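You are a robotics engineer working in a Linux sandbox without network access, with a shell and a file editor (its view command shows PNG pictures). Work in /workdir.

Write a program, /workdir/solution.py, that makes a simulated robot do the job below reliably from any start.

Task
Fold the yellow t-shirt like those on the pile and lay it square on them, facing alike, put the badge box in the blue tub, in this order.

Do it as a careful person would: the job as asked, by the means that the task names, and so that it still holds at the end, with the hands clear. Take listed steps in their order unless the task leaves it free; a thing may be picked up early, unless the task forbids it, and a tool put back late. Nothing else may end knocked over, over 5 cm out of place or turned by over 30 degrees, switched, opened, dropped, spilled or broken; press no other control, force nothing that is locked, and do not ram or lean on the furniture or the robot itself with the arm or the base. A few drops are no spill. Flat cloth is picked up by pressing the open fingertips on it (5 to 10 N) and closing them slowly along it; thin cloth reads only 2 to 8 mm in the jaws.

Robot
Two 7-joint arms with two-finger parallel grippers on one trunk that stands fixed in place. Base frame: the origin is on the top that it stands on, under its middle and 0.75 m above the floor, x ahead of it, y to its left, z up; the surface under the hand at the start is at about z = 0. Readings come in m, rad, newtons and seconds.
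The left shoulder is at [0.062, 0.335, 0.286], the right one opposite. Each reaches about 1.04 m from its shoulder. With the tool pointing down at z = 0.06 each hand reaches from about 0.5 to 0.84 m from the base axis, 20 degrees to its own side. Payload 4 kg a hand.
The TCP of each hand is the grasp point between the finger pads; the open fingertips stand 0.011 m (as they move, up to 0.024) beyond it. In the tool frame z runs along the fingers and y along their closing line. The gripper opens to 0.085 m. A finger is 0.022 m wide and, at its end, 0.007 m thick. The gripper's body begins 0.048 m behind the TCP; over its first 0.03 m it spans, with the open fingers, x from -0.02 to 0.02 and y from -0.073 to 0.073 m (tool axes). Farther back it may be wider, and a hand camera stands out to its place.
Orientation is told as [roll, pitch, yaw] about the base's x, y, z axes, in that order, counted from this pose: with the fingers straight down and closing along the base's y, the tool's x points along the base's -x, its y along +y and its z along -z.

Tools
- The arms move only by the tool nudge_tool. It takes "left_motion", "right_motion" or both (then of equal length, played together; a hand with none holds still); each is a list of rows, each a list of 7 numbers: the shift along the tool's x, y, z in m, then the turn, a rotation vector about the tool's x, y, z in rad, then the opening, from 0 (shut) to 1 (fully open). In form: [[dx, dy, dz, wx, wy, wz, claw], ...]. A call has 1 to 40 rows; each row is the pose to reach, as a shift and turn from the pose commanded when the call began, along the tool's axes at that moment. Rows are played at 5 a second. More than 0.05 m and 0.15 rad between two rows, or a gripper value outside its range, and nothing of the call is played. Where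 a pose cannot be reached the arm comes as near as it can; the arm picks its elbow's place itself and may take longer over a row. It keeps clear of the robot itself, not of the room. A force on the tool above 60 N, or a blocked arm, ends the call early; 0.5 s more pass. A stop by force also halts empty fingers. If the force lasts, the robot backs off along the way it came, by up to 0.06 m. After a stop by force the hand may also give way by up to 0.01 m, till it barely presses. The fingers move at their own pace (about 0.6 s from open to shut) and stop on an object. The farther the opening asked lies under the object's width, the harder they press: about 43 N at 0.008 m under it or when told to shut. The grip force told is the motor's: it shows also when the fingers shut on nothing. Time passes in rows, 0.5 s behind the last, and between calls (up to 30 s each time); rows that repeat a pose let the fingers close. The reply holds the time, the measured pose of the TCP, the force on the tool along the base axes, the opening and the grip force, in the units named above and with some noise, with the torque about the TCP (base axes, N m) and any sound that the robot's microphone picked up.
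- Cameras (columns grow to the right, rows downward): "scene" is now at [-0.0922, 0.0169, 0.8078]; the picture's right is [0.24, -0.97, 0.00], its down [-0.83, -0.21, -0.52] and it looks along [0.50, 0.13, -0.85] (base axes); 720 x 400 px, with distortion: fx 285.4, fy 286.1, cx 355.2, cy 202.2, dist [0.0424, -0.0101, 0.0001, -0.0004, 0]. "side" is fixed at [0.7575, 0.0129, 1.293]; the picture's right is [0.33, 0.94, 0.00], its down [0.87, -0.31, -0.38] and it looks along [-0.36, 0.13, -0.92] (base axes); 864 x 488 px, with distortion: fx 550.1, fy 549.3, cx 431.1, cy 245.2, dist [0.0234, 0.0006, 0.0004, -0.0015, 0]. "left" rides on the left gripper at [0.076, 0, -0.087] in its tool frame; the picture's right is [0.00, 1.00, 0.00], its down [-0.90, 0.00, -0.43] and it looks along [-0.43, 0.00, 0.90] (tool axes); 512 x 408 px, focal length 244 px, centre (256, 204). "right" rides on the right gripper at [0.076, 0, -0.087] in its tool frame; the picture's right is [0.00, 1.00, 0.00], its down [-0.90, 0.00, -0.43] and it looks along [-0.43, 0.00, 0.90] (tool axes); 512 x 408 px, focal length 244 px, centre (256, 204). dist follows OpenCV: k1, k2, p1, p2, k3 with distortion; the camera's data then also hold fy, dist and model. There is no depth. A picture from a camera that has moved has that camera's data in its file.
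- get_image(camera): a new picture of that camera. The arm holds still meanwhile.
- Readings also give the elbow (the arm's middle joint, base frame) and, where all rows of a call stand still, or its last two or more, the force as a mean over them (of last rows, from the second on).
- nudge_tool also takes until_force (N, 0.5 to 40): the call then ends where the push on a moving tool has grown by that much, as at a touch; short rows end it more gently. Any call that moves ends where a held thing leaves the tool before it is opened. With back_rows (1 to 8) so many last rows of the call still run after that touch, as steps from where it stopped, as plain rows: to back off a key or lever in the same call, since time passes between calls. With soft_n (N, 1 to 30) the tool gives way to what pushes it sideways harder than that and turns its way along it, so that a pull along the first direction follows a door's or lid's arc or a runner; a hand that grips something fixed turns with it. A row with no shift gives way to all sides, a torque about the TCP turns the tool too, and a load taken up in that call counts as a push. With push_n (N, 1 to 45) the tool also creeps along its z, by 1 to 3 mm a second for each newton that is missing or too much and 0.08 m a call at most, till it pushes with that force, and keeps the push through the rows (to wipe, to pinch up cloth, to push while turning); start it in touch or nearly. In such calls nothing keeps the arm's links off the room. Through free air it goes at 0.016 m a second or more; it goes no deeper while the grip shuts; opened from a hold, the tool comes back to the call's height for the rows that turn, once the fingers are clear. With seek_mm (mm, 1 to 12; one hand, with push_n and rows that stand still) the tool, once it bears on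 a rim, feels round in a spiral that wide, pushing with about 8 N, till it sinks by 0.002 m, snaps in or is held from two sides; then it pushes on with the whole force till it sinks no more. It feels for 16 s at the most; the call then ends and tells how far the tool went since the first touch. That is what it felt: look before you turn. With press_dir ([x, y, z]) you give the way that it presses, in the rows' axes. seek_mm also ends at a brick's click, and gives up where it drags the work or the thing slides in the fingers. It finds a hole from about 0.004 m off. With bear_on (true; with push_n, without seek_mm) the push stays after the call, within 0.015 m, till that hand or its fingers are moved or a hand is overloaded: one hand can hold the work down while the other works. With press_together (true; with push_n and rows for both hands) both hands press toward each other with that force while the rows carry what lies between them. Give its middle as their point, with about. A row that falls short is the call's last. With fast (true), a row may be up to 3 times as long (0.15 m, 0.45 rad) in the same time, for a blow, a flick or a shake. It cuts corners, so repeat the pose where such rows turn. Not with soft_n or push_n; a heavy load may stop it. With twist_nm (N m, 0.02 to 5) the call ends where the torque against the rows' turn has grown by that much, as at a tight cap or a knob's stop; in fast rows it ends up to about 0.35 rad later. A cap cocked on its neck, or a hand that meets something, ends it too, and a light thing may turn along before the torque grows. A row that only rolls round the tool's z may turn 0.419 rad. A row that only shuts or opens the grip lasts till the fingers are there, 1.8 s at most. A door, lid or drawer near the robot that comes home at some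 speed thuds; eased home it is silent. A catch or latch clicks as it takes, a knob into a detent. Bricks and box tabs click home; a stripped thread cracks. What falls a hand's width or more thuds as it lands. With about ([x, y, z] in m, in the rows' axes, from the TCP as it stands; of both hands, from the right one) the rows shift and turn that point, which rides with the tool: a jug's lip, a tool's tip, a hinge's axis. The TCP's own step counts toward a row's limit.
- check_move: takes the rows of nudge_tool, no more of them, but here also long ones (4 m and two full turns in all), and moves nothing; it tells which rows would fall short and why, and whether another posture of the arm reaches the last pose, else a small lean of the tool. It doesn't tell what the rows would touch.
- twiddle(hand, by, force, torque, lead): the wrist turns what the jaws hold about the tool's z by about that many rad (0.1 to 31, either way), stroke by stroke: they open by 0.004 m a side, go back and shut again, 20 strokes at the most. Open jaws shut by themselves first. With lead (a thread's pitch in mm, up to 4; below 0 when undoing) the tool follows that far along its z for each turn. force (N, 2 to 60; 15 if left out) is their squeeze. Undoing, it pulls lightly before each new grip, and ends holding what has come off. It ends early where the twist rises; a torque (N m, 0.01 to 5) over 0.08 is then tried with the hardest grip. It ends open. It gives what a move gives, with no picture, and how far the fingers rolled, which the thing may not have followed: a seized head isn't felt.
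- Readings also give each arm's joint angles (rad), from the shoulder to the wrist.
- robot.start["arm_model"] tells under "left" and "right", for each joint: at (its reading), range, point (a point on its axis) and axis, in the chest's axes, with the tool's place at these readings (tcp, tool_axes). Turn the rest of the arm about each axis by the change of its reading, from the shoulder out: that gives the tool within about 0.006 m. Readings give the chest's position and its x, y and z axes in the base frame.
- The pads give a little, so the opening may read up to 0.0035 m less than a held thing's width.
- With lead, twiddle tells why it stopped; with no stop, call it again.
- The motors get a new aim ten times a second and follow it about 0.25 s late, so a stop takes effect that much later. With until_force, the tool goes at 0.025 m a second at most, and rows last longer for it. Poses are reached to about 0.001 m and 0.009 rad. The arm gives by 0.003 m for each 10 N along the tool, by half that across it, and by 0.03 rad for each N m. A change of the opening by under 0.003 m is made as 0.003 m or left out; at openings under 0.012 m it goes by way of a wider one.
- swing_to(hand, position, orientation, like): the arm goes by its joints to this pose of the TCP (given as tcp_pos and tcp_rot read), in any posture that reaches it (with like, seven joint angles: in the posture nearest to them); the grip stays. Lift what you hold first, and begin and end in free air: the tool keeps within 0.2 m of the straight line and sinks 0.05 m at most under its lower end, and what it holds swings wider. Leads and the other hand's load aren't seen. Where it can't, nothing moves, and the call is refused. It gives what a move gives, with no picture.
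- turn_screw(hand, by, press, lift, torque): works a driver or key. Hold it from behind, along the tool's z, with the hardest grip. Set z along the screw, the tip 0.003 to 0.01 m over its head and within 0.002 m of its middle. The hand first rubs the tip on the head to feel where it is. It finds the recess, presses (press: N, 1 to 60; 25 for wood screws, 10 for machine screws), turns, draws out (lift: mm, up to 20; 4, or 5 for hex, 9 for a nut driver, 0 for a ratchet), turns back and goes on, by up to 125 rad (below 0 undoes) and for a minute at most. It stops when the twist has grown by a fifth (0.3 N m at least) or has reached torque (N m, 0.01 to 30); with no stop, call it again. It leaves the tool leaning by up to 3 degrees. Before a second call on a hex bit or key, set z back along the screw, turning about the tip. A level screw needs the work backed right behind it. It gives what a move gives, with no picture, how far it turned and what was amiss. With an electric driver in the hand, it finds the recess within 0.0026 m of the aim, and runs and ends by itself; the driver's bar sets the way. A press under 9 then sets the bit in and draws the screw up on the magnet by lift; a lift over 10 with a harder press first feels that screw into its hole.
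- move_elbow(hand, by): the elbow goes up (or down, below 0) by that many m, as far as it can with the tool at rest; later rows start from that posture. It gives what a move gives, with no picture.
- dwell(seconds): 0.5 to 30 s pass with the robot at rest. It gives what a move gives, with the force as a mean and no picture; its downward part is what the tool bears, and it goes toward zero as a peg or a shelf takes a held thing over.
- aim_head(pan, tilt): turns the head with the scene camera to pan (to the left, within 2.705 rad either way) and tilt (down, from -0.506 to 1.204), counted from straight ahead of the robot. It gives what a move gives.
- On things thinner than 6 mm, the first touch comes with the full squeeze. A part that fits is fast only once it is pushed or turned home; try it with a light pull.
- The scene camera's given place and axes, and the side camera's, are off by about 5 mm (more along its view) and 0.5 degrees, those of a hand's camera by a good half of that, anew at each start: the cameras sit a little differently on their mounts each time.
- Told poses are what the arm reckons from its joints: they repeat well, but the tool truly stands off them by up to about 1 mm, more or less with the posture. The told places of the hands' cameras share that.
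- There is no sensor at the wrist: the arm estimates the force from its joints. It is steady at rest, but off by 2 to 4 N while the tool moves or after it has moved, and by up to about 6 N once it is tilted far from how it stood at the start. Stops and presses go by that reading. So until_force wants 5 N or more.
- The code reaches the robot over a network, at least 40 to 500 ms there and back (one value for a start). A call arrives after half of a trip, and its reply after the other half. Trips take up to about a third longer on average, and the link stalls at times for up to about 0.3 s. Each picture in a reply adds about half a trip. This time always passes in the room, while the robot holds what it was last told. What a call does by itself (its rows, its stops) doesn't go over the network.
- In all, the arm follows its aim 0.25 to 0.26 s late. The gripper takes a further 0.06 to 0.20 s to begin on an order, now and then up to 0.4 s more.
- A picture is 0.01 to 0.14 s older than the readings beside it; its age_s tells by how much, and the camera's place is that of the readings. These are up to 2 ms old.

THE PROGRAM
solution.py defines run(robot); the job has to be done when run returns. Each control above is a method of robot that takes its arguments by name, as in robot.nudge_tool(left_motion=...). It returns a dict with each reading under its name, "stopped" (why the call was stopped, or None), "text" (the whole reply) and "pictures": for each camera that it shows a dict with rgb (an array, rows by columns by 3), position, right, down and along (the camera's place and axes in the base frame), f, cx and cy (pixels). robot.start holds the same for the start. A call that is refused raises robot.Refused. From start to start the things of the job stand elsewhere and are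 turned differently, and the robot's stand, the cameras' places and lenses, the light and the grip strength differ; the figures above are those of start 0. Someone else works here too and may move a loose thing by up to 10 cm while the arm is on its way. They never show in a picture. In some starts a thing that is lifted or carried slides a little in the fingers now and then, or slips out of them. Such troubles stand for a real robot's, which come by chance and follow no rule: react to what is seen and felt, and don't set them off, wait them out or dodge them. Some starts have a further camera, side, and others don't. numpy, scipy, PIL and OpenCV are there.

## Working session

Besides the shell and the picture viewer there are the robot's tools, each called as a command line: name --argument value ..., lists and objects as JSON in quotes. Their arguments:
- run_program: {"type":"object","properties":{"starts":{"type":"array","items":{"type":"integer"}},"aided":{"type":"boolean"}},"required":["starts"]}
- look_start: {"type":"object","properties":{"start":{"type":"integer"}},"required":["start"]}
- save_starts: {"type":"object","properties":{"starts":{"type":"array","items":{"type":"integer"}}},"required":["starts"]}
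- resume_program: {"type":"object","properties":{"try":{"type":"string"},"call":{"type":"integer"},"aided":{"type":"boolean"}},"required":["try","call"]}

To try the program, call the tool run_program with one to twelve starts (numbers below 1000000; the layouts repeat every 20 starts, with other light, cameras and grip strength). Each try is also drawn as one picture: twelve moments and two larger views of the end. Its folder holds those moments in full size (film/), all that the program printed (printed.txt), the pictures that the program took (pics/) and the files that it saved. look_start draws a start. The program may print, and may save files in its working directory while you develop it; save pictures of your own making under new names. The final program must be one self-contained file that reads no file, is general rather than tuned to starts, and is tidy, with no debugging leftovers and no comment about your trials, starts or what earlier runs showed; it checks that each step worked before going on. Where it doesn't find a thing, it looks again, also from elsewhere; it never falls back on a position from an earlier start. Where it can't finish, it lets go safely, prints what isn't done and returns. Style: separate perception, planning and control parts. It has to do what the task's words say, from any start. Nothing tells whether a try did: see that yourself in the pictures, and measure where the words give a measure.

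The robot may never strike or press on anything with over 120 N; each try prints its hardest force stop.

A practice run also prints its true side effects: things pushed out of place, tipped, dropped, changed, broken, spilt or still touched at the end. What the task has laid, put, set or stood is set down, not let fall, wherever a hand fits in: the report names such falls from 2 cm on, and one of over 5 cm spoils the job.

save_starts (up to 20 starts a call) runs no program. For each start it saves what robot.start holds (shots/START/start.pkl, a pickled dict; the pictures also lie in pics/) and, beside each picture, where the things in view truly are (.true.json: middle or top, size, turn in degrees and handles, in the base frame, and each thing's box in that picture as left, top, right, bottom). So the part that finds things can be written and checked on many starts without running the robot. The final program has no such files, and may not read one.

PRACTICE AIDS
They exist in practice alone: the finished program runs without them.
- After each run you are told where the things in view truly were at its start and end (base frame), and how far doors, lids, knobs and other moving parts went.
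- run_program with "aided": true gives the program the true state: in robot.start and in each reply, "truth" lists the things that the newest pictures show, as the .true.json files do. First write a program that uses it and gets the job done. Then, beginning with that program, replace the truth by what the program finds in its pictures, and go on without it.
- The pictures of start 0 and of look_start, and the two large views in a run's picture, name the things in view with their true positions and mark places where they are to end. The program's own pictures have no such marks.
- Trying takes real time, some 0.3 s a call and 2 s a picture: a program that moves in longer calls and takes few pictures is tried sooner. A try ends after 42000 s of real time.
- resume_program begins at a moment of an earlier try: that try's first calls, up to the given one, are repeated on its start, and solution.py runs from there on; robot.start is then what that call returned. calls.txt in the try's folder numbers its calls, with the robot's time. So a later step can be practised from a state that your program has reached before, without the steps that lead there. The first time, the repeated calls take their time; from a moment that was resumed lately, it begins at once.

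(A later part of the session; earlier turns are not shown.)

run_program --starts '[5,6,7,8,9]' --aided true

```text
start 5: the program ran to its end; ended at 229 s after 132 calls; force stops 0; side effects: shirt board was pushed out of place; shirt basket was pushed out of place; picture: runs/014_start5/film.png
truly, at the start (base frame, m): yellow t-shirt middle [0.386, -0.144, 0.05], its own corners (two of the hem, then the upper outer ends) [[0.344, -0.241, 0.006], [0.362, -0.21, 0.006], [0.426, -0.241, 0.035], [0.412, -0.239, 0.008]], the middle of its top edge [0.408, -0.085, 0.083], 13% lying open; badge box middle [0.651, 0.481, 0.019], turned -113.0 degrees; fair tub top [0.659, 0.703, 0.004], turned 97.0 degrees; shirt basket middle [0.392, -0.14, 0.03], turned 90.0 degrees; helper tray middle [0.651, 0.481, 0.005], turned -117.0 degrees; yellow plug middle [0.147, 0.425, 0.012], turned -91.0 degrees; folded yellow t-shirt middle [0.376, 0.732, 0.035], turned 91.0 degrees; folded yellow t-shirt middle [0.37, 0.728, 0.015], turned 89.0 degrees; blue plug middle [0.113, 0.455, 0.011], turned -178.0 degrees; shirt board middle [0.377, 0.73, 0.003], turned 90.0 degrees
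truly, at the end (base frame, m): yellow t-shirt middle [0.406, 0.398, 0.059], its own corners (two of the hem, then the upper outer ends) [[0.329, 0.366, 0.058], [0.27, 0.436, 0.048], [0.339, 0.34, 0.046], [0.359, 0.445, 0.068]], the middle of its top edge [0.236, 0.414, 0.047], 26% lying open; badge box middle [0.651, 0.481, 0.019], turned -113.0 degrees; fair tub top [0.659, 0.703, 0.004], turned 97.0 degrees; folded yellow t-shirt middle [0.376, 0.403, 0.035], turned 91.0 degrees; folded yellow t-shirt middle [0.371, 0.396, 0.015], turned 89.0 degrees; shirt board middle [0.378, 0.389, 0.003], turned 90.0 degrees; helper tray middle [0.651, 0.481, 0.005], turned -117.0 degrees; shirt basket middle [0.395, -0.37, 0.03], turned 90.0 degrees; yellow plug middle [0.147, 0.425, 0.012], turned -91.0 degrees; blue tub middle [0.659, 0.703, 0.018], turned 97.0 degrees; blue plug middle [0.113, 0.455, 0.011], turned -178.0 degrees

start 6: the program ran to its end; ended at 262 s after 148 calls; force stops 0; side effects: helper tray was pushed out of place; shirt board was pushed out of place; shirt basket was pushed out of place; picture: runs/014_start6/film.png
truly, at the start (base frame, m): yellow t-shirt middle [0.4, -0.109, 0.05], its own corners (two of the hem, then the upper outer ends) [[0.364, -0.209, 0.006], [0.38, -0.177, 0.006], [0.445, -0.204, 0.035], [0.432, -0.203, 0.008]], the middle of its top edge [0.418, -0.049, 0.083], 12% lying open; badge box middle [0.592, 0.452, 0.019], turned -47.0 degrees; fair tub top [0.647, 0.7, 0.004], turned 90.0 degrees; shirt basket middle [0.405, -0.105, 0.03], turned 94.0 degrees; helper tray middle [0.592, 0.452, 0.005], turned -51.0 degrees; folded yellow t-shirt middle [0.376, 0.732, 0.035], turned 91.0 degrees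; folded yellow t-shirt middle [0.37, 0.728, 0.015], turned 89.0 degrees; yellow plug middle [0.147, 0.425, 0.012], turned -91.0 degrees; shirt board middle [0.377, 0.73, 0.003], turned 90.0 degrees; blue plug middle [0.113, 0.455, 0.011], turned -178.0 degrees; blue tub middle [0.647, 0.7, 0.018], turned 90.0 degrees; yellow lead middle [0.147, 0.635, 0.007]; grey plug middle [0.079, 0.435, 0.011], turned -178.0 degrees
truly, at the end (base frame, m): yellow t-shirt middle [0.395, 0.41, 0.057], its own corners (two of the hem, then the upper outer ends) [[0.281, 0.381, 0.054], [0.262, 0.442, 0.048], [0.333, 0.357, 0.046], [0.341, 0.452, 0.056]], the middle of its top edge [0.204, 0.411, 0.047], 30% lying open; badge box middle [0.662, 0.548, 0.019], turned -44.0 degrees; fair tub top [0.647, 0.7, 0.004], turned 90.0 degrees; folded yellow t-shirt middle [0.378, 0.411, 0.035], turned 92.0 degrees; folded yellow t-shirt middle [0.372, 0.404, 0.015], turned 89.0 degrees; shirt board middle [0.379, 0.398, 0.003], turned 91.0 degrees; helper tray middle [0.664, 0.536, 0.005], turned -44.0 degrees; blue tub middle [0.647, 0.7, 0.018], turned 90.0 degrees; shirt basket middle [0.405, -0.364, 0.03], turned 90.0 degrees; yellow plug middle [0.147, 0.425, 0.012], turned -91.0 degrees; blue plug middle [0.113, 0.455, 0.011], turned -178.0 degrees

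start 7: the program ran to its end; ended at 305 s after 154 calls; force stops 0; side effects: shirt basket was pushed out of place; shirt board was pushed out of place; helper tray was pushed out of place; picture: runs/014_start7/film.png
truly, at the start (base frame, m): yellow t-shirt middle [0.404, -0.125, 0.05], its own corners (two of the hem, then the upper outer ends) [[0.358, -0.22, 0.006], [0.377, -0.19, 0.006], [0.439, -0.223, 0.035], [0.426, -0.221, 0.008]], the middle of its top edge [0.429, -0.067, 0.083], 12% lying open; badge box middle [0.653, 0.451, 0.019], turned 50.0 degrees; fair tub top [0.66, 0.702, 0.004], turned 94.0 degrees; shirt basket middle [0.41, -0.121, 0.03], turned 87.0 degrees; helper tray middle [0.653, 0.451, 0.005], turned 46.0 degrees; yellow plug middle [0.147, 0.425, 0.012], turned -91.0 degrees
truly, at the end (base frame, m): yellow t-shirt middle [0.415, 0.408, 0.063], its own corners (two of the hem, then the upper outer ends) [[0.328, 0.364, 0.06], [0.316, 0.431, 0.052], [0.341, 0.356, 0.046], [0.392, 0.435, 0.071]], the middle of its top edge [0.303, 0.443, 0.052], 24% lying open; badge box middle [0.672, 0.544, 0.019], turned 51.0 degrees; fair tub top [0.66, 0.702, 0.004], turned 94.0 degrees; folded yellow t-shirt middle [0.374, 0.414, 0.035], turned 91.0 degrees; folded yellow t-shirt middle [0.369, 0.408, 0.015], turned 88.0 degrees; shirt board middle [0.377, 0.401, 0.003], turned 90.0 degrees; helper tray middle [0.678, 0.534, 0.005], turned 51.0 degrees; shirt basket middle [0.415, -0.365, 0.03], turned 90.0 degrees; blue tub middle [0.66, 0.702, 0.018], turned 94.0 degrees; yellow plug middle [0.147, 0.425, 0.012], turned -91.0 degrees; blue plug middle [0.113, 0.455, 0.011], turned -178.0 degrees

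start 8: the program ran to its end; ended at 789 s after 372 calls; force stops 0; side effects: shirt board was pushed out of place; shirt basket was pushed out of place; picture: runs/014_start8/film.png
truly, at the start (base frame, m): yellow t-shirt middle [0.391, -0.126, 0.05], its own corners (two of the hem, then the upper outer ends) [[0.354, -0.225, 0.006], [0.37, -0.194, 0.006], [0.435, -0.221, 0.035], [0.422, -0.221, 0.008]], the middle of its top edge [0.411, -0.066, 0.083], 12% lying open; badge box middle [0.653, 0.507, 0.019], turned -117.0 degrees; fair tub top [0.662, 0.683, 0.004], turned 94.0 degrees; shirt basket middle [0.397, -0.123, 0.03], turned 93.0 degrees; helper tray middle [0.653, 0.507, 0.005], turned -121.0 degrees; folded yellow t-shirt middle [0.376, 0.732, 0.035], turned 91.0 degrees; blue tub middle [0.662, 0.683, 0.018], turned 94.0 degrees; folded yellow t-shirt middle [0.37, 0.728, 0.015], turned 89.0 degrees; shirt board middle [0.377, 0.73, 0.003], turned 90.0 degrees
truly, at the end (base frame, m): yellow t-shirt middle [0.426, 0.406, 0.059], its own corners (two of the hem, then the upper outer ends) [[0.311, 0.315, 0.051], [0.319, 0.424, 0.061], [0.359, 0.384, 0.046], [0.354, 0.427, 0.063]], the middle of its top edge [0.303, 0.434, 0.06], 26% lying open; badge box middle [0.668, 0.525, 0.019], turned -113.0 degrees; fair tub top [0.662, 0.683, 0.004], turned 94.0 degrees; folded yellow t-shirt middle [0.375, 0.403, 0.035], turned 91.0 degrees; folded yellow t-shirt middle [0.369, 0.397, 0.015], turned 89.0 degrees; shirt board middle [0.376, 0.391, 0.003], turned 90.0 degrees; helper tray middle [0.664, 0.523, 0.005], turned -113.0 degrees; blue tub middle [0.662, 0.683, 0.018], turned 94.0 degrees; shirt basket middle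 [0.396, -0.365, 0.03], turned 90.0 degrees; yellow plug middle [0.147, 0.425, 0.012], turned -91.0 degrees; blue plug middle [0.113, 0.455, 0.011], turned -178.0 degrees
Trying again: the robot refused a move (it found no way there; nothing moved).
Trying again: the robot refused a move (it found no way there; nothing moved).
Trying again: the hands did not get to their place with the shirt.
Trying again: an arm did not get to its place.

start 9: the program ran to its end; ended at 256 s after 138 calls; force stops 0; side effects: shirt basket was pushed out of place; shirt board was pushed out of place; picture: runs/014_start9/film.png
truly, at the start (base frame, m): yellow t-shirt middle [0.404, -0.114, 0.05], its own corners (two of the hem, then the upper outer ends) [[0.368, -0.214, 0.006], [0.384, -0.182, 0.006], [0.449, -0.209, 0.035], [0.436, -0.208, 0.008]], the middle of its top edge [0.423, -0.054, 0.083], 12% lying open; badge box middle [0.657, 0.537, 0.019], turned -82.0 degrees; fair tub top [0.649, 0.695, 0.004], turned 94.0 degrees; shirt basket middle [0.41, -0.111, 0.03], turned 93.0 degrees; folded yellow t-shirt middle [0.376, 0.732, 0.035], turned 91.0 degrees; folded yellow t-shirt middle [0.37, 0.728, 0.015], turned 89.0 degrees; helper tray middle [0.657, 0.537, 0.005], turned -86.0 degrees; yellow plug middle [0.147, 0.425, 0.012], turned -91.0 degrees; shirt board middle [0.377, 0.73, 0.003], turned 90.0 degrees
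truly, at the end (base frame, m): yellow t-shirt middle [0.397, 0.41, 0.059], its own corners (two of the hem, then the upper outer ends) [[0.254, 0.321, 0.058], [0.343, 0.357, 0.055], [0.339, 0.364, 0.046], [0.334, 0.462, 0.06]], the middle of its top edge [0.205, 0.41, 0.047], 29% lying open; badge box middle [0.657, 0.537, 0.019], turned -82.0 degrees; fair tub top [0.649, 0.695, 0.004], turned 94.0 degrees; folded yellow t-shirt middle [0.377, 0.408, 0.035], turned 91.0 degrees; folded yellow t-shirt middle [0.372, 0.401, 0.015], turned 89.0 degrees; shirt board middle [0.378, 0.395, 0.003], turned 90.0 degrees; helper tray middle [0.657, 0.537, 0.005], turned -86.0 degrees; blue tub middle [0.649, 0.695, 0.018], turned 94.0 degrees; shirt basket middle [0.407, -0.366, 0.03], turned 91.0 degrees; yellow plug middle [0.147, 0.425, 0.012], turned -91.0 degrees; blue plug middle [0.113, 0.455, 0.011], turned -178.0 degrees
```

```bash
cd /workdir; for l in 5 6 7 8 9; do echo "== $l"; grep -E "HEM|SQUARE|PATTED|fold_misfits|tauten|TROUBLE|PRINT|is_halved|stance" runs/014_start$l/log.txt | cut -c1-700; done; sed -n 1,40p dev/pick.py; cat dev/ortho.py
```

```text
== 5
   stance [ 0.215  0.155  0.015 90.   ] 0.731
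   stance [ 0.78   0.046  0.61  90.   ] 0.378
   stance [ 0.15   0.046  0.015 90.   ] 0.378
< [79] t=139.2 tauten None
   stance [  0.48   -0.22    0.408 180.   ] 0.431
   stance [  0.48    0.193   0.01  180.   ] 0.431
< [93] t=168.1 fold_misfits [-0.003  0.015]
< [93] t=168.1 is_halved True
< [100] t=184.5 fold_misfits [-0.004  0.014]
  HEM true 0.114 predicted 0.082 grip 0.055 loop 0.02 4.0
< [100] t=184.5 fold_misfits [-0.004  0.014]
   stance [0.458 0.331 0.576 5.219 0.   ] 0.225
   stance [0.451 0.292 0.064 1.219 1.   ] 0.225
  SQUARE [115] offset [-0.003  0.005] angle 2.8 min [ 0.002 -0.007 -0.007] max [ 0.015 -0.002 -0.003] creased 4.2 True {'name': 'yellow t-shirt', 'centre': [0.406, 0.398, 0.059], 'corners': [[0.554, 0.527, 0.064], [0.238, 0.532, 0.054], [0.254, 0.261, 0.052], [0.58, 0.275, 0.053]], 'top_z': 0.093, 'own_corners': [[0.329, 0.366, 0.058], [0.27, 0.436, 0.049], [0.339, 0.34, 0.046], [0.359, 0.445, 0.068]], 'lies_open': 0.26, 'neck': [0.236, 0.414, 0.047]}
  PATTED [128] offset [-0.003  0.004] angle 2.7 min [ 0.    -0.007 -0.008] max [ 0.013 -0.002 -0.003] creased 3.8 True {'name': 'yellow t-shirt', 'centre': [0.406, 0.398, 0.059], 'corners': [[0.553, 0.53, 0.057], [0.238, 0.532, 0.054], [0.254, 0.261, 0.052], [0.58, 0.275, 0.052]], 'top_z': 0.093, 'own_corners': [[0.329, 0.366, 0.058], [0.27, 0.436, 0.048], [0.339, 0.34, 0.046], [0.359, 0.445, 0.068]], 'lies_open': 0.26, 'neck': [0.236, 0.414, 0.047]}
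== 6
   stance [ 0.215  0.155  0.015 90.   ] 0.726
   stance [ 0.78   0.045  0.61  90.   ] 0.379
   stance [ 0.15   0.045  0.015 90.   ] 0.379
   stance [ 0.405  0.035  0.044 90.345] 0.415
< [95] t=171.3 tauten None
   stance [  0.48   -0.22    0.416 180.   ] 0.431
   stance [  0.48    0.201   0.01  180.   ] 0.431
< [109] t=199.6 fold_misfits [-0.005  0.01 ]
< [109] t=199.6 is_halved True
< [116] t=215.7 fold_misfits [-0.004  0.011]
  HEM true 0.092 predicted 0.087 grip 0.033 loop 0.028 7.0
< [116] t=215.7 fold_misfits [-0.004  0.011]
   stance [0.442 0.352 0.581 8.273 0.   ] 0.244
   stance [0.435 0.298 0.067 1.273 1.   ] 0.244
  SQUARE [131] offset [-0.004 -0.012] angle 0.6 min [-0.003 -0.007 -0.005] max [ 0.003 -0.004  0.   ] creased 0.0 True {'name': 'yellow t-shirt', 'centre': [0.395, 0.41, 0.058], 'corners': [[0.548, 0.548, 0.058], [0.213, 0.547, 0.05], [0.228, 0.265, 0.056], [0.565, 0.277, 0.067]], 'top_z': 0.083, 'own_corners': [[0.281, 0.381, 0.054], [0.262, 0.442, 0.048], [0.333, 0.357, 0.046], [0.341, 0.452, 0.056]], 'lies_open': 0.29, 'neck': [0.204, 0.411, 0.047]}
  PATTED [144] offset [-0.004 -0.012] angle 0.5 min [-0.005 -0.006 -0.005] max [ 0.003 -0.004  0.   ] creased 0.0 True {'name': 'yellow t-shirt', 'centre': [0.395, 0.41, 0.057], 'corners': [[0.549, 0.55, 0.066], [0.213, 0.547, 0.05], [0.228, 0.265, 0.056], [0.565, 0.277, 0.067]], 'top_z': 0.082, 'own_corners': [[0.281, 0.381, 0.054], [0.262, 0.442, 0.048], [0.333, 0.357, 0.046], [0.341, 0.452, 0.056]], 'lies_open': 0.3, 'neck': [0.204, 0.411, 0.047]}
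== 7
   stance [ 0.215  0.155  0.015 90.   ] 0.739
   stance [ 0.78   0.045  0.61  90.   ] 0.38
   stance [ 0.15   0.045  0.015 90.   ] 0.38
   stance [ 0.417  0.042  0.043 88.324] 0.421
< [101] t=197.0 tauten None
   stance [  0.48   -0.22    0.418 180.   ] 0.431
   stance [  0.48    0.203   0.01  180.   ] 0.431
< [115] t=228.7 fold_misfits [0.012 0.023]
< [115] t=228.7 is_halved True
< [122] t=246.5 fold_misfits [0.013 0.024]
  HEM true 0.127 predicted 0.119 grip 0.033 loop 0.012 4.0
< [122] t=246.5 fold_misfits [0.013 0.024]
   stance [0.471 0.34  0.58  5.273 0.   ] 0.226
   stance [0.464 0.297 0.065 1.273 1.   ] 0.226
  SQUARE [137] offset [0.005 0.003] angle 1.6 min [-0.01  -0.014 -0.008] max [ 0.043 -0.    -0.003] creased 12.2 False {'name': 'yellow t-shirt', 'centre': [0.414, 0.407, 0.063], 'corners': [[0.581, 0.497, 0.073], [0.247, 0.546, 0.056], [0.282, 0.283, 0.065], [0.589, 0.29, 0.061]], 'top_z': 0.108, 'own_corners': [[0.328, 0.363, 0.06], [0.316, 0.431, 0.052], [0.341, 0.356, 0.046], [0.392, 0.434, 0.071]], 'lies_open': 0.24, 'neck': [0.303, 0.441, 0.052]}
  PATTED [150] offset [0.003 0.003] angle 1.6 min [-0.01  -0.014 -0.007] max [ 0.039 -0.    -0.003] creased 9.5 False {'name': 'yellow t-shirt', 'centre': [0.415, 0.408, 0.063], 'corners': [[0.579, 0.499, 0.068], [0.247, 0.547, 0.054], [0.282, 0.284, 0.066], [0.59, 0.292, 0.06]], 'top_z': 0.106, 'own_corners': [[0.328, 0.364, 0.06], [0.316, 0.431, 0.052], [0.341, 0.356, 0.046], [0.392, 0.435, 0.071]], 'lies_open': 0.24, 'neck': [0.303, 0.443, 0.052]}
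== 8
   stance [ 0.215  0.155  0.015 90.   ] 0.688
< [71] t=139.6 fold_misfits [-0.099  0.1  ]
< [71] t=139.6 is_halved False
   stance [ 0.215  0.155  0.015 90.   ] 0.681
   stance [ 0.215  0.155  0.015 90.   ] 0.758
PRINT Trying again: the robot refused a move (it found no way there; nothing moved).
PRINT Trying again: the robot refused a move (it found no way there; nothing moved).
< [141] t=300.9 fold_misfits [-0.099  0.1  ]
< [141] t=300.9 is_halved False
   stance [ 0.215  0.155  0.015 90.   ] 0.73
< [193] t=418.3 lay_doubled TROUBLE the hands did not get to their place with the shirt
PRINT Trying again: the hands did not get to their place with the shirt.
   stance [ 0.215  0.155  0.015 90.   ] 0.705
< [241] t=529.3 fold_misfits [ 0.1   -0.099]
< [241] t=529.3 is_halved False
< [247] t=543.8 hang_up TROUBLE an arm did not get to its place
< [247] t=543.8 lay_doubled TROUBLE an arm did not get to its place
PRINT Trying again: an arm did not get to its place.
   stance [ 0.215  0.155  0.015 90.   ] 0.701
   stance [ 0.78   0.056  0.61  90.   ] 0.3
   stance [ 0.15   0.056  0.015 90.   ] 0.3
   stance [ 0.374  0.058  0.043 77.161] 0.353
< [317] t=686.8 tauten None
   stance [  0.48  -0.22   0.42 180.  ] 0.375
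   stance [  0.48    0.205   0.01  180.   ] 0.375
< [331] t=716.8 fold_misfits [0.023 0.013]
< [331] t=716.8 is_halved True
< [338] t=733.7 fold_misfits [0.023 0.013]
  HEM true 0.135 predicted 0.103 grip 0.055 loop 0.028 4.0
< [338] t=733.7 fold_misfits [0.023 0.013]
   stance [0.467 0.347 0.582 4.503 0.   ] 0.212
   stance [0.459 0.284 0.065 0.503 1.   ] 0.212
  SQUARE [353] offset [-0.012  0.016] angle -0.3 min [ 0.015 -0.011 -0.006] max [0.038 0.004 0.   ] creased 31.0 False {'name': 'yellow t-shirt', 'centre': [0.426, 0.406, 0.06], 'corners': [[0.589, 0.536, 0.056], [0.263, 0.522, 0.061], [0.271, 0.263, 0.046], [0.57, 0.27, 0.06]], 'top_z': 0.105, 'own_corners': [[0.311, 0.315, 0.051], [0.319, 0.424, 0.061], [0.359, 0.384, 0.046], [0.354, 0.427, 0.063]], 'lies_open': 0.26, 'neck': [0.303, 0.433, 0.059]}
  PATTED [366] offset [-0.012  0.016] angle -0.2 min [ 0.015 -0.01  -0.006] max [0.03  0.004 0.002] creased 30.0 False {'name': 'yellow t-shirt', 'centre': [0.426, 0.406, 0.059], 'corners': [[0.587, 0.539, 0.047], [0.263, 0.522, 0.061], [0.271, 0.263, 0.046], [0.57, 0.27, 0.06]], 'top_z': 0.105, 'own_corners': [[0.311, 0.315, 0.051], [0.319, 0.424, 0.061], [0.359, 0.384, 0.046], [0.354, 0.427, 0.063]], 'lies_open': 0.26, 'neck': [0.303, 0.434, 0.06]}
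== 9
   stance [ 0.215  0.155  0.015 90.   ] 0.73
   stance [ 0.78   0.003  0.61  90.   ] 0.304
   stance [ 0.15   0.003  0.015 90.   ] 0.304
   stance [ 0.418  0.016  0.042 78.456] 0.41
< [85] t=160.0 tauten None
   stance [  0.48   -0.22    0.413 180.   ] 0.43
   stance [  0.48    0.198   0.01  180.   ] 0.43
< [99] t=187.8 fold_misfits [ 0.02  -0.009]
< [99] t=187.8 is_halved True
< [106] t=205.0 fold_misfits [ 0.019 -0.011]
  HEM true 0.069 predicted 0.042 grip 0.051 loop 0.02 4.0
< [106] t=205.0 fold_misfits [ 0.019 -0.011]
   stance [0.416 0.342 0.58  4.401 0.   ] 0.244
   stance [0.409 0.296 0.066 0.401 1.   ] 0.244
  SQUARE [121] offset [-0.002 -0.005] angle 0.6 min [-0.009 -0.012 -0.006] max [ 0.036 -0.006  0.005] creased 0.0 False {'name': 'yellow t-shirt', 'centre': [0.397, 0.409, 0.06], 'corners': [[0.581, 0.501, 0.083], [0.213, 0.53, 0.062], [0.227, 0.269, 0.069], [0.547, 0.284, 0.06]], 'top_z': 0.094, 'own_corners': [[0.253, 0.321, 0.058], [0.343, 0.357, 0.055], [0.339, 0.364, 0.046], [0.334, 0.462, 0.06]], 'lies_open': 0.29, 'neck': [0.205, 0.409, 0.047]}
  PATTED [134] offset [-0.003 -0.005] angle 0.3 min [-0.009 -0.012 -0.006] max [ 0.035 -0.006  0.005] creased 0.0 False {'name': 'yellow t-shirt', 'centre': [0.397, 0.41, 0.059], 'corners': [[0.581, 0.504, 0.078], [0.213, 0.53, 0.062], [0.227, 0.27, 0.069], [0.547, 0.283, 0.059]], 'top_z': 0.088, 'own_corners': [[0.254, 0.321, 0.058], [0.343, 0.357, 0.055], [0.339, 0.364, 0.046], [0.334, 0.462, 0.06]], 'lies_open': 0.29, 'neck': [0.205, 0.41, 0.047]}
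"""pick.py RUN COLS W 'spec' ... ; spec = KEY[+k]:camera[:x0,y0,x1,y1]  -> k-th picture of that camera after the log line matching KEY"""
import sys,re,glob,cv2,numpy as np
sys.path.insert(0,'/workdir/sim'); import mont
run,cols,w=sys.argv[1],int(sys.argv[2]),int(sys.argv[3]); ims=[];labels=[]
lanes=None
if '@' in run: run,l=run.split('@'); lanes=[int(x) for x in l.split(',')]
dirs=sorted(glob.glob(f'/workdir/runs/{run}_*start*'),key=lambda d:int(re.findall(r'start(\d+)',d)[-1]))
for d in dirs:
    lane=int(re.findall(r'start(\d+)',d)[-1])
    if lanes and lane not in lanes: continue
    L=open(d+'/log.txt').read().split('\n')
    for spec in sys.argv[4:]:
        p=spec.split(':'); m=re.match(r'(.*?)(?:#(\d+))?([+-]\d+)?$',p[0]); key,occ,k=m[1],int(m[2] or 0),int(m[3] or 0)
        hit=[l for l in L if re.search(key,l) and re.search(r'\[(\d+)\]',l)]
        im=None
        if len(hit)>occ:
            n=int(re.search(r'\[(\d+)\]',hit[occ])[1]); fs=sorted(glob.glob(f'{d}/pics/*_{p[1]}.png')); ns=[0]+[int(re.search(r'\[(\d+)\]',l)[1]) for l in L if 'get_image' in l and p[1] in l]
            i=sum(x<=n for x in ns)+k
            if 0<=i<len(fs):
                im=cv2.imread(fs[i]); lab=f'{lane}:{ns[i]}'
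                if len(p)>2: x0,y0,x1,y1=map(int,p[2].split(',')); im=im[y0:y1,x0:x1]
        if im is not None: ims.append(im); labels.append(lab)
        elif len(sys.argv)>5: ims.append(np.zeros((10,20,3),np.uint8)); labels.append(str(lane))
mont.montage(ims,cols,w,labels=labels)
"""ortho.py RUN lanes : top views (0.75 mm/px) of the halved shirt and of the result on the pile"""
import sys; sys.path.insert(0,'/workdir/dev')
from real import *
def ortho(view,place,lo,hi,z,cell=0.001):
    g=grid(lo,hi,cell); im=view.sample(at_height(place.world(g),z)); return np.ascontiguousarray(np.clip(im*1.25,0,255).astype(np.uint8)[...,::-1])
def rect(im,lo,cell,a,b,col):
    p=[tuple(np.rint((np.array(q)-lo)/cell).astype(int)[::-1].tolist()) for q in (a,b)]; cv2.rectangle(im,p[0],p[1],col,1)
if __name__=='__main__':
    ims=[];labs=[]
    for lane in map(int,sys.argv[2].split(',')):
        T=Try(sys.argv[1],lane)
        for n in (T.marks(r'SQUARE \[') or T.marks(r'< .*lies_square')):
            pile=T.pile(n); lo=np.array((-.25,-.2)); im=ortho(T.view(n,'left'),pile,lo,-lo,pile.top+0.02); rect(im,lo,.001,-pile.size[:2]/2,pile.size[:2]/2,(0,255,0)); ims.append(im); labs.append(f'{lane}:{n}')
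    mont.montage(ims,int(sys.argv[3]) if len(sys.argv)>3 else 3,400,labels=labs)
```

```bash
cd /workdir; python3 dev/ortho.py 014 5,6,7,8,9 5; cp sim/v.png sim/v1.png; python3 dev/pick.py 014 4 400 'SQUARE \[+0:side:330,60,730,360' 'SQUARE \[+0:left' 'SQUARE \[+1:left' 'SQUARE \[+0:scene'; ls runs/014_start5/pics | tail -30
```

```text
127_scene.json
127_scene.png
129_left.json
129_left.png
130_right.json
130_right.png
131_side.json
131_side.png
133_side.json
133_side.png
136_left.json
136_left.png
137_side.json
137_side.png
138_scene.json
138_scene.png
140_left.json
140_left.png
142_left.json
142_left.png
145_left.json
145_left.png
146_side.json
146_side.png
150_left.json
150_left.png
152_left.json
152_left.png
154_left.json
154_left.png
```

View /workdir/sim/v1.png

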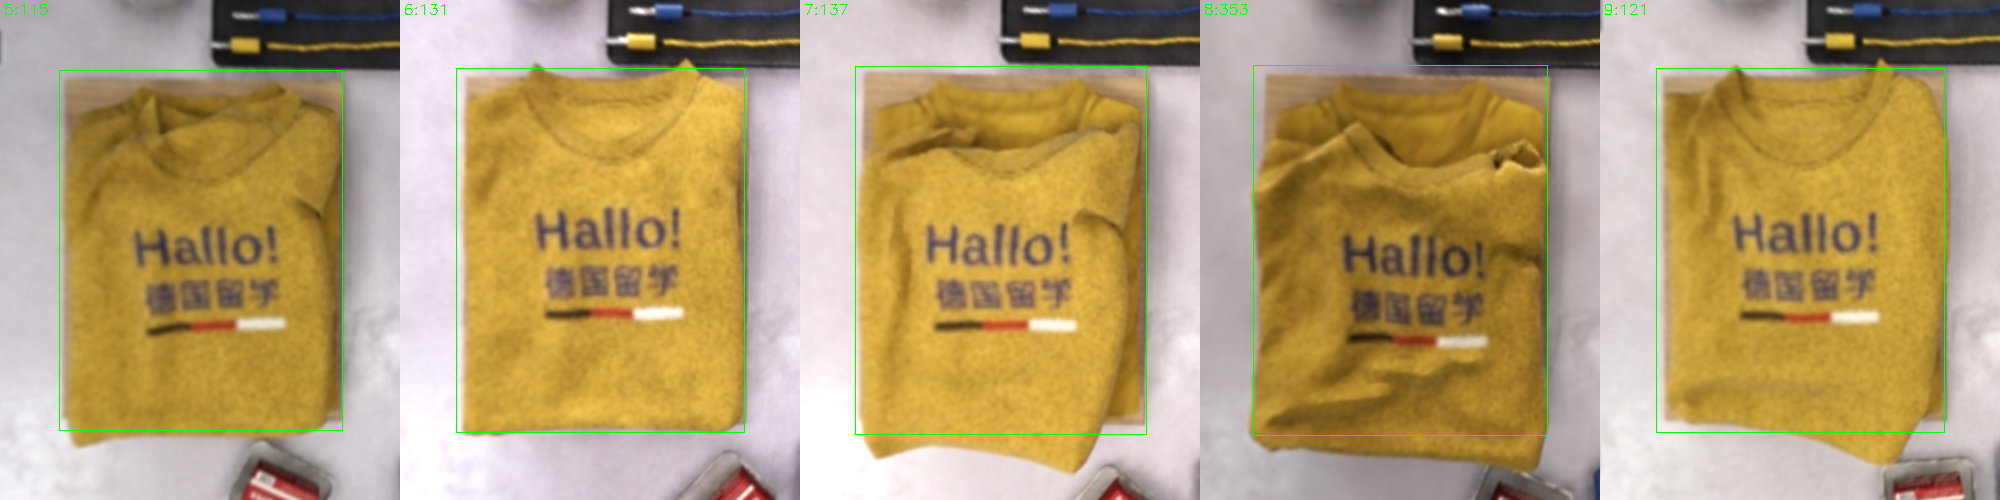

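View /workdir/sim/v.png

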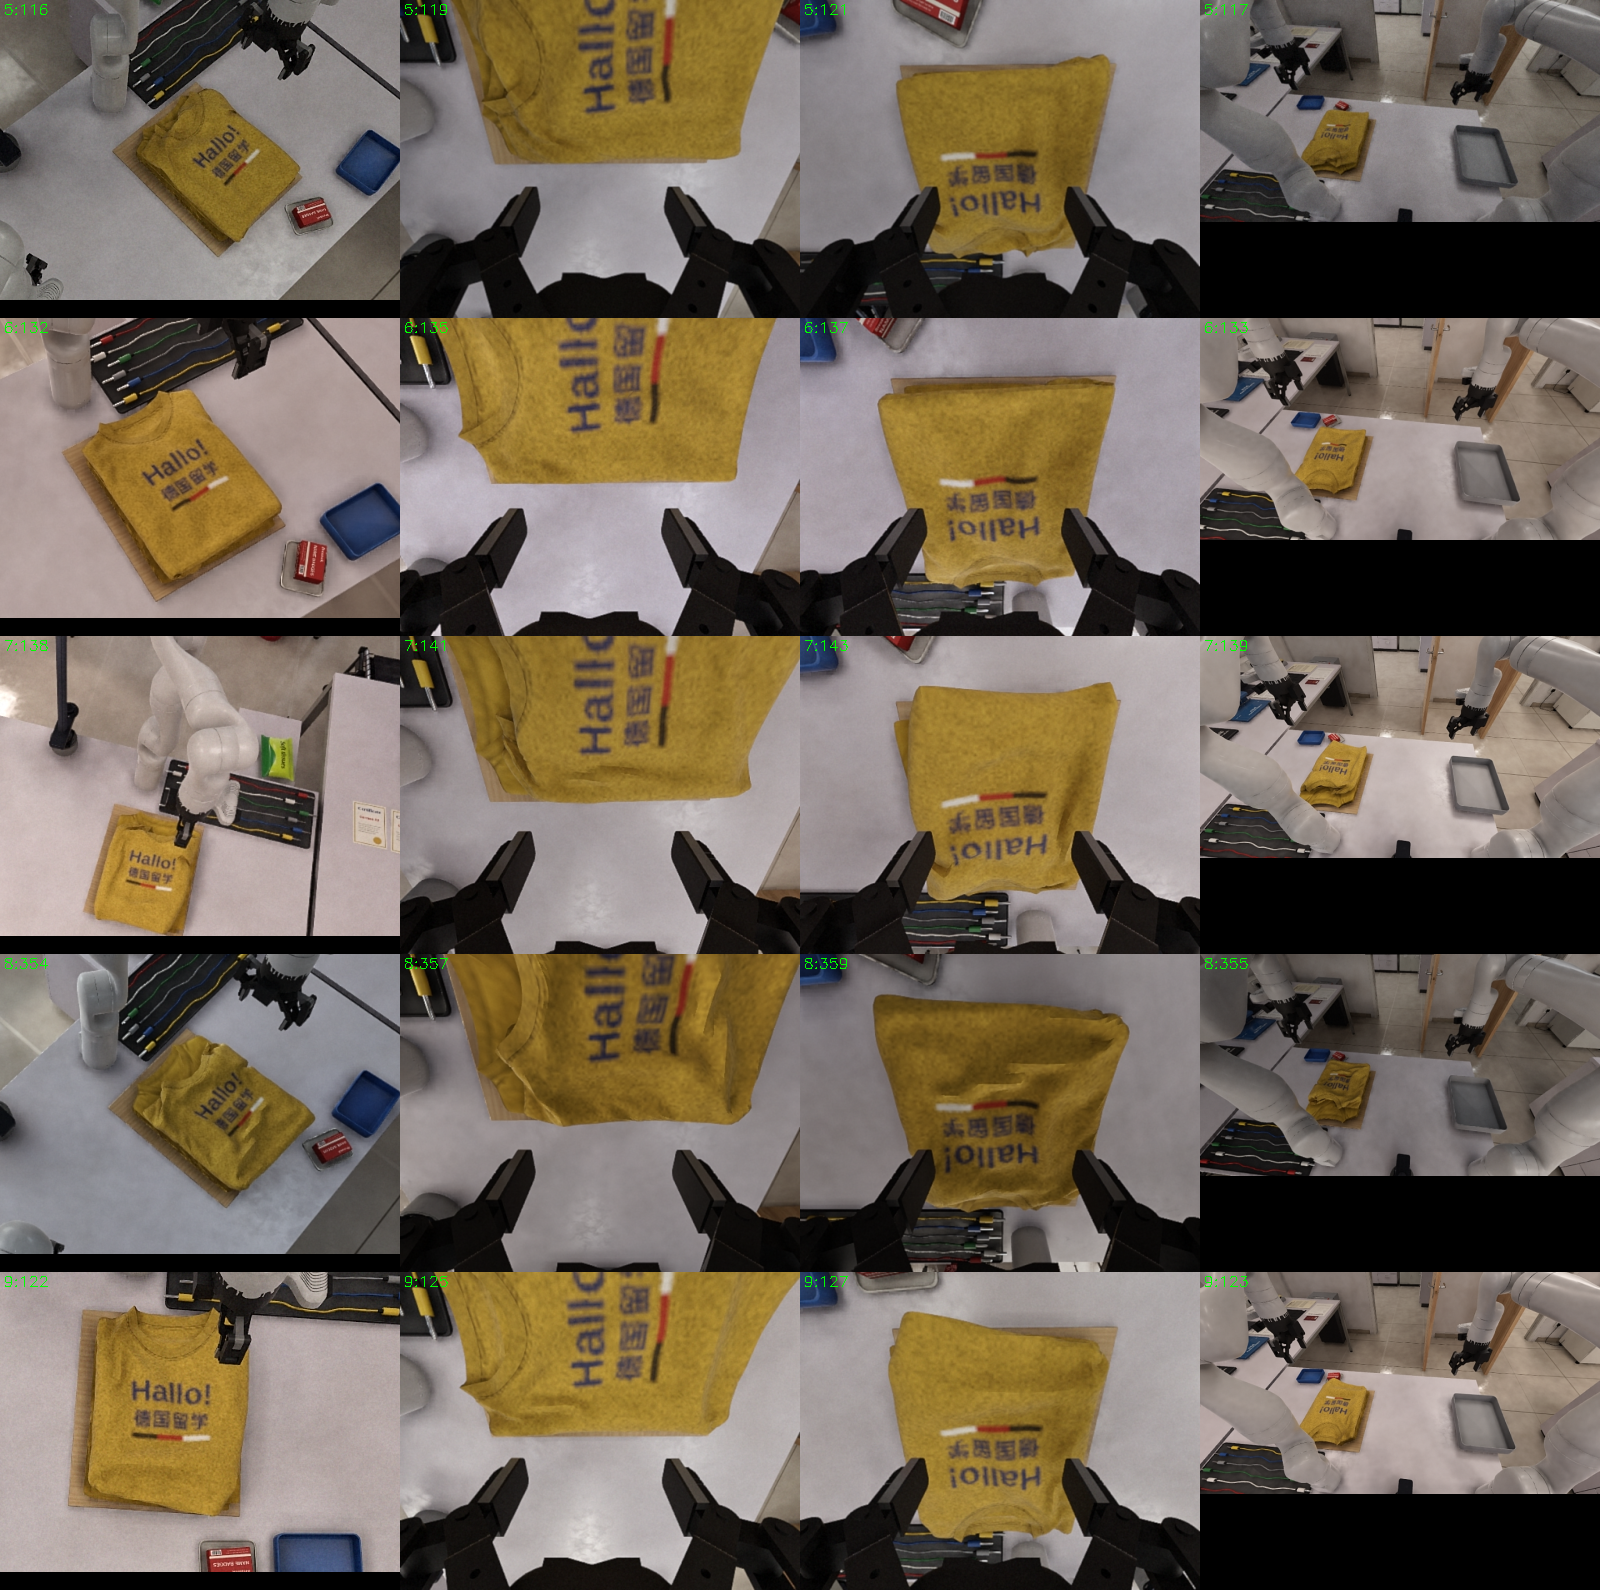

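```bash
cd /workdir; cat dev/real.py; cat dev/an9.py; cat dev/an1.py; sed -n '/> \[.*\] spread/,/lay_on_pile/p' runs/014_start5/log.txt | cut -c1-220
```

```text
"""offline access to real tries: views with limbs, states"""
import json,glob,re,os,sys,numpy as np,cv2
sys.path.insert(0,'/workdir/sim'); import mont
np.set_printoptions(precision=3,suppress=True,linewidth=220)
for _f in sorted(glob.glob('/workdir/src/?_*.py')): exec(compile(open(_f).read(),_f,'exec'))
class Try:
    def __init__(s,run,lane):
        s.dir=glob.glob(f'/workdir/runs/{run}_*start{lane}')[0]; s.lane=lane
        s.calls=[d for d in map(json.loads,open(s.dir+'/calls.jsonl')) if 'r' in d]; s.log=open(s.dir+'/log.txt').read().split('\n')
        s.files={}
        for cam in('scene','left','right','side'):
            fs=[f for f in sorted(glob.glob(f'{s.dir}/pics/*_{cam}.png')) if not os.path.basename(f).startswith('000_')]
            for d,f in zip([d for d in s.calls if d['name']=='get_image' and d['kw']['camera']==cam],fs): s.files[d['n']]=(cam,f)
    def state(s,n): return [d['r'] for d in s.calls if d['n']<=n and 'left_tcp_pos' in d['r']][-1]
    def truth(s,n,name='yellow t-shirt'): return [t for d in s.calls if d['n']<=n for t in d['r'].get('truth') or [] if t['name']==name][-1]
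    def marks(s,key): return [int(re.search(r'\[(\d+)\]',l)[1]) for l in s.log if re.search(key,l) and re.search(r'\[(\d+)\]',l)]
    def rig(s,n):
        r=Rig.__new__(Rig); r.state=s.state(n); return r
    def tip(s,n,h): return s.rig(n)._measured(h)[0]
    def last(s,n,cam): return max(k for k,(c,f) in s.files.items() if k<=n and c==cam)
    def view(s,n,cam=None):
        if cam: n=s.last(n,cam)
        cam,f=s.files[n]; p=json.load(open(f[:-3]+'json')); p['rgb']=cv2.imread(f)[...,::-1]; r=s.rig(n)
        return View(p,r._limbs(cam),r.gap(cam) if cam in HANDS else None)
    def pile(s,n=999):
        l=[l for l in s.log if re.search(r'< .*find_pile B',l) and int(re.search(r'\[(\d+)\]',l)[1])<=n][-1]; v=[float(x) for x in re.findall(r'-?\d+\.?\d*',l.split('B(')[1])]
        return Block(v[0],v[1],v[2],v[3:6])
"""an9.py RUN lanes: table mosaics at the neck and hem surveys"""
import sys; sys.path.insert(0,'/workdir/dev')
from real import *
ims=[];labs=[]
def mosaic(views,pile):
    P=at_height(grid(*TABLE,CELL),.004); col=np.zeros(P.shape,np.float32); co=np.full(P.shape[:2],np.inf)
    for v in views:
        d=np.linalg.norm(P-v.position,axis=-1)*(1 if v.on_hand else 10); b=v.sees(P)&(d<co); col[b]=v.sample(P)[b]; co[b]=d[b]
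    return np.ascontiguousarray(np.uint8(np.clip(col*1.2,0,255))[...,::-1])
for lane in map(int,sys.argv[2].split(',')):
    T=Try(sys.argv[1],lane)
    for l in T.log:
        if re.search(r'< .*(shoulder_spots|seam_spots)',l):
            n=int(re.search(r'\[(\d+)\]',l)[1]); im=mosaic([T.view(n,c) for c in('left','right','scene')],None)
            for p in np.array([float(x) for x in re.findall(r'-?\d+\.?\d*',l.split('spots')[1])]).reshape(-1,2): cv2.circle(im,tuple(np.rint((p-TABLE[0])/CELL).astype(int)[::-1].tolist()),4,(0,0,255),-1)
            ims.append(np.ascontiguousarray(im[::-1,::-1][:,130:620])); labs.append(f'{lane}:{n}')
mont.montage(ims,4,450,labels=labs)
import sys; sys.path.insert(0,'/workdir/dev')
from real import *
run=sys.argv[1]
for lane in map(int,sys.argv[2].split(',')):
    T=Try(run,lane); 
    for n0,n1 in zip(T.marks(r'> .*lay_on_pile'),T.marks(r'< .*lay_on_pile')):
        nh=max(m for m in T.marks(r'< .*is_halved') if m<=n0); cl=Cloth([T.view(nh,'right')],T.pile(nh)); pl=cl.find_print(np.load(T.dir+'/ink.npy'))
        t=T.truth(nh); print('==',lane,'place',pl.origin,round(pl.angle,1))
        print('  halved: corners',pl.local(np.array(t['own_corners'])).tolist().__repr__()[:0],np.round(pl.local(np.array(t['own_corners'])),3).tolist(),'neck',pl.local(np.array(t['neck'])))
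        for d in T.calls:
            if n0<d['n']<=n1 and d['name']=='nudge_tool':
                n=d['n']; r=d['r']; print('  ',n,'w',r['left_width'],r['right_width'],'g',r['left_grip_force'],r['right_grip_force'],*( [pl.local(T.tip(n,h)) for h in HANDS] if 'push_n' in d['kw'] else []), r['stopped'] or '')
        pile=T.pile(n1); cp=collar_place(pile)
        for n in [k for k,(c,f) in T.files.items() if n0<k<=n1+1 and c=='side']:
            t=T.truth(n); c=np.array(t['own_corners']+[t['neck']]); print('  ',n,np.round(np.c_[cp.local(c),c[:,2]],3).tolist(),'hands',*[np.r_[cp.local(T.tip(n,h)),T.tip(n,h)[2]] for h in HANDS])
> [61] spread
< [61] t=96.3 shoulder_spots ([0.553 0.152],[ 0.325 -0.152])
> [61] pinch
   [62] nudge_tool 20 {'fast': True} t=102.2 dt=5.9 real=9 17:33 
        l [0.552 0.151 0.026] F[-1.2  0.1  0. ] w=0.0448 g=0.2 q[ 0.2  0.9 -0.3  1.6  0.3  0.8  1.6]
        r [ 0.324 -0.15   0.026] F[-0.1 -2.3  0.1] w=0.0455 g=0.1 q[ 0.6  0.6 -0.   2.3  0.1  0.3  0.3]
   [63] nudge_tool 5 {'push_n': 8.0} t=110.0 dt=7.8 real=123 17:35 
        l [0.555 0.15  0.026] F[-1.1 -1.8  9.4] w=0.0059 g=5.7 q[ 0.2  0.9 -0.3  1.6  0.3  0.8  1.6]
        r [ 0.324 -0.149  0.027] F[-2.  -0.2  8.4] w=0.0032 g=22.9 q[ 0.6  0.6 -0.   2.3  0.1  0.3  0.3]
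< [63] t=110.0 pinch None
   [64] get_image  {'camera': 'left'} t=110.0 dt=0.0 real=3 17:35 
   [65] get_image  {'camera': 'right'} t=110.0 dt=0.0 real=3 17:35 
   [66] nudge_tool 22 {'fast': True} t=115.4 dt=5.4 real=66 17:36 
        l [0.76  0.24  0.619] F[-2.3 -3.  -2.6] w=0.0049 g=2.6 q[ 0.   0.5 -0.2  0.6  0.1  1.2  1.4]
        r [ 0.763 -0.151  0.62 ] F[-1.3  2.2  0.6] w=0.0028 g=22.7 q[ 0.2  0.5 -0.2  0.6  0.1  1.1  1.3]
   stance [ 0.78   0.046  0.61  90.   ] 0.378
   [67] get_image  {'camera': 'side'} t=115.4 dt=0.0 real=2 17:36 
   [68] get_image  {'camera': 'scene'} t=115.4 dt=0.0 real=3 17:36 
< [68] t=115.4 shows_print False
   [69] nudge_tool 18 {'fast': True} t=120.3 dt=4.9 real=62 17:37 
        l [0.156 0.229 0.031] F[ 0.1 -0.4  4.2] w=0.0053 g=3.6 q[ 0.7  0.7 -0.2  2.3  0.2  0.6  0.6]
        r [ 0.154 -0.135  0.038] F[-2.8  1.   2.3] w=0.0032 g=23.2 q[ 1.   0.6 -0.2  2.3  0.2  0.5  0.3]
   stance [ 0.15   0.046  0.015 90.   ] 0.378
   [70] nudge_tool 5  t=123.1 dt=2.8 real=40 17:38 
        l [0.195 0.188 0.126] F[-2.4  0.1 -0.6] w=0.0403 g=0.1 q[ 0.6  0.5 -0.2  2.1  0.1  1.1  0.6]
        r [ 0.167 -0.109  0.144] F[-2.4  0.2  0.9] w=0.0381 g=0.0 q[ 0.9  0.3 -0.3  2.1  0.1  1.   0.3]
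< [70] t=123.1 spread 0.000
   [71] get_image  {'camera': 'side'} t=123.1 dt=0.0 real=3 17:38 
> [71] fold_in_half
   [72] nudge_tool 12 {'fast': True} t=127.2 dt=4.1 real=4 17:38 
        l [0.431 0.338 0.443] F[-1.2 -1.  -1.3] w=0.0851 g=0.1 q[ 0.4  0.1  0.6  1.3 -0.1  1.7 -1.4]
        r [ 0.431 -0.1    0.445] F[-1.3  2.   1.3] w=0.0851 g=0.0 q[ 1.   0.4  0.8  1.1 -0.3  1.8 -1.9]
   [73] get_image  {'camera': 'left'} t=127.2 dt=0.0 real=1 17:38 
   [74] get_image  {'camera': 'right'} t=127.2 dt=0.0 real=1 17:38 
   [75] get_image  {'camera': 'scene'} t=127.2 dt=0.0 real=1 17:38 
< [75] t=127.2 find_hem P([0.03  0.055] -90)
< [75] t=127.2 seam_spots ([ 0.391 -0.166],[0.388 0.267])
> [75] pinch
   [76] nudge_tool 15 {'fast': True} t=131.6 dt=4.4 real=8 17:38 
        l [0.388 0.265 0.024] F[-0.5 -1.3 -0.2] w=0.0455 g=0.1 q[-0.2  0.7 -0.6  2.2  0.9  0.5  0.5]
        r [ 0.392 -0.167  0.026] F[-0.5 -0.7  0.2] w=0.0451 g=0.1 q[ 0.8  0.7  0.5  2.1 -0.6  0.5 -1.4]
   [77] nudge_tool 5 {'push_n': 8.0} t=139.2 dt=7.6 real=123 17:40 
        l [0.389 0.265 0.026] F[-1.4 -1.3  9.4] w=0.0084 g=3.2 q[-0.2  0.7 -0.6  2.2  0.9  0.5  0.5]
        r [ 0.393 -0.166  0.027] F[-2.4 -0.2  6.1] w=0.0077 g=4.3 q[ 0.8  0.7  0.5  2.1 -0.7  0.5 -1.4]
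< [77] t=139.2 pinch None
   [78] get_image  {'camera': 'left'} t=139.2 dt=0.0 real=3 17:41 
   [79] get_image  {'camera': 'right'} t=139.2 dt=0.0 real=4 17:41 
< [79] t=139.2 tauten None
   [80] nudge_tool 24 {'fast': True} t=145.0 dt=5.8 real=86 17:42 
        l [ 0.263 -0.204  0.423] F[ 0.9  0.2 -1.9] w=0.0035 g=19.2 q[-1.1 -0.7 -1.3  1.5 -1.3  1.5 -0.3]
        r [ 0.683 -0.233  0.424] F[-2.5  1.7 -0.1] w=0.0035 g=22.7 q[-0.1  0.4 -0.   1.1 -0.6  1.2  0.2]
   stance [  0.48   -0.22    0.408 180.   ] 0.431
   [81] get_image  {'camera': 'side'} t=145.0 dt=0.0 real=3 17:42 
   [82] get_image  {'camera': 'scene'} t=145.0 dt=0.0 real=3 17:42 
   [83] nudge_tool 14  t=148.9 dt=3.9 real=59 17:43 
        l [0.269 0.192 0.035] F[ 0.7 -1.9  0.5] w=0.0035 g=18.6 q[-1.8 -1.  -1.8  2.3 -1.1  1.1  0.7]
        r [0.69  0.188 0.034] F[-0.2 -1.   4.7] w=0.0035 g=22.9 q[ 0.7  1.3  0.2  0.6 -0.3  0.9 -0.6]
   stance [  0.48    0.193   0.01  180.   ] 0.431
   [84] nudge_tool 5  t=152.7 dt=3.8 real=40 17:44 
        l [0.282 0.183 0.145] F[-1.1 -0.2 -0.2] w=0.0385 g=0.0 q[-1.6 -0.8 -1.5  2.2 -0.8  1.3  0.5]
        r [0.659 0.162 0.133] F[-2.3  0.8  0.7] w=0.0385 g=0.1 q[ 0.8  1.   0.2  0.8 -0.3  1.  -0.6]
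< [84] t=152.7 fold_in_half None
   [85] get_image  {'camera': 'side'} t=152.7 dt=0.0 real=1 17:44 
STATE 85 '8004954f040000000000007d94288c0470696c6594288c0142948c166e756d70792e5f636f72652e6d756c74696172726179948c067363616c61729493948c056e756d7079948c0564747970659493948c02663894898887945294284b038c013c944e4e4e4affffff
> [85] t=152.7 next_step
   [86] nudge_tool 6 {'fast': True} t=155.2 dt=2.5 real=2 17:44 
        l [0.431 0.339 0.447] F[-0.4 -0.9 -1.2] w=0.0851 g=0.1 q[-2.3 -0.7 -1.2  1.2 -0.7  2.1 -0.7]
        r [ 0.429 -0.101  0.442] F[-2.8 -1.9 -0.2] w=0.0851 g=0.2 q[ 1.   0.3  0.7  1.1 -0.2  1.8 -1.9]
   [87] swing_to   t=161.8 dt=6.6 real=6 17:44 
        l [0.43  0.34  0.444] F[-0.6 -0.6  0.2] w=0.0851 g=0.2 q[-0.1  0.1 -0.   1.3  0.   1.7  0. ]
   [88] nudge_tool 6 {'fast': True} t=163.8 dt=2.0 real=2 17:44 
        l [0.43  0.34  0.444] F[ 0.5 -1.7 -0.3] w=0.0851 g=0.0 q[ 0.8  0.2  1.1  1.3 -0.2  1.8 -1.3]
   [89] get_image  {'camera': 'left'} t=163.8 dt=0.0 real=1 17:44 
   [90] get_image  {'camera': 'right'} t=163.8 dt=0.0 real=0 17:44 
   [91] get_image  {'camera': 'scene'} t=163.8 dt=0.0 real=1 17:44 
  find_print 0.1194 P([ 0.469 -0.152] -4) area 0.173
> [91] look_closely
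   [92] nudge_tool 12 {'fast': True} t=168.1 dt=4.3 real=3 17:44 
        l [0.419 0.55  0.444] F[-0.5 -1.1 -1.9] w=0.0851 g=0.0 q[ 0.   0.3  0.9  1.1 -0.3  1.8  0.3]
        r [0.461 0.065 0.421] F[-1.7 -0.8  0. ] w=0.0851 g=0.0 q[ 0.6  0.6 -0.5  0.7  0.3  1.8  0.6]
   [93] get_image  {'camera': 'right'} t=168.1 dt=0.0 real=1 17:44 
  find_print 0.1337 P([ 0.464 -0.154] -5) area 0.176
< [93] t=168.1 look_closely (,P([ 0.464 -0.154] -5))
< [93] t=168.1 fold_misfits [-0.003  0.015]
< [93] t=168.1 is_halved True
> [93] slide_board
> [93] find_pile
   [94] nudge_tool 4 {'fast': True} t=170.9 dt=2.8 real=2 17:44 
        l [0.367 0.749 0.424] F[-0.8  0.3  1.3] w=0.0851 g=0.1 q[-0.5  0.6  1.1  0.8 -0.6  1.9 -0.3]
   [95] get_image  {'camera': 'left'} t=170.9 dt=0.0 real=1 17:44 
< [95] t=170.9 find_pile B([0.377 0.731] 1 [0.359 0.282 0.042])
   [96] nudge_tool 6 {'fast': True} t=172.9 dt=2.0 real=2 17:44 
        l [0.378 0.927 0.095] F[-1.7 -0.5  1.3] w=0.0851 g=0.4 q[-0.8  1.2  1.   0.8 -0.9  1.5 -0.2]
   [97] nudge_tool 16 {'until_force': 8} t=177.4 dt=4.5 real=4 17:44 
        l [0.376 0.927 0.013] F[-1.4 -0.1 -0.9] w=0.0851 g=0.1 q[-0.8  1.3  0.9  0.8 -0.9  1.3 -0.1]
   [98] nudge_tool 24 {'fast': True} t=183.0 dt=5.6 real=10 17:44 
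        l [0.379 0.564 0.192] F[-1.  -1.1 -1. ] w=0.0851 g=0.1 q[ 0.2  0.6  1.3  1.9 -0.6  1.1 -0.3]
> [98] find_pile
   [99] nudge_tool 4 {'fast': True} t=184.5 dt=1.5 real=2 17:44 
        l [0.38  0.411 0.422] F[ 0.5 -0.8 -1.8] w=0.0851 g=0.1 q[ 1.1  0.3  1.8  1.5 -0.3  1.7 -0.9]
   [100] get_image  {'camera': 'left'} t=184.5 dt=0.0 real=0 17:44 
< [100] t=184.5 find_pile B([0.379 0.4  ] 1 [0.359 0.283 0.042])
< [100] t=184.5 slide_board None
< [100] t=184.5 fold_misfits [-0.004  0.014]
  HEM true 0.114 predicted 0.082 grip 0.055 loop 0.02 4.0
> [100] lay_on_pile
```

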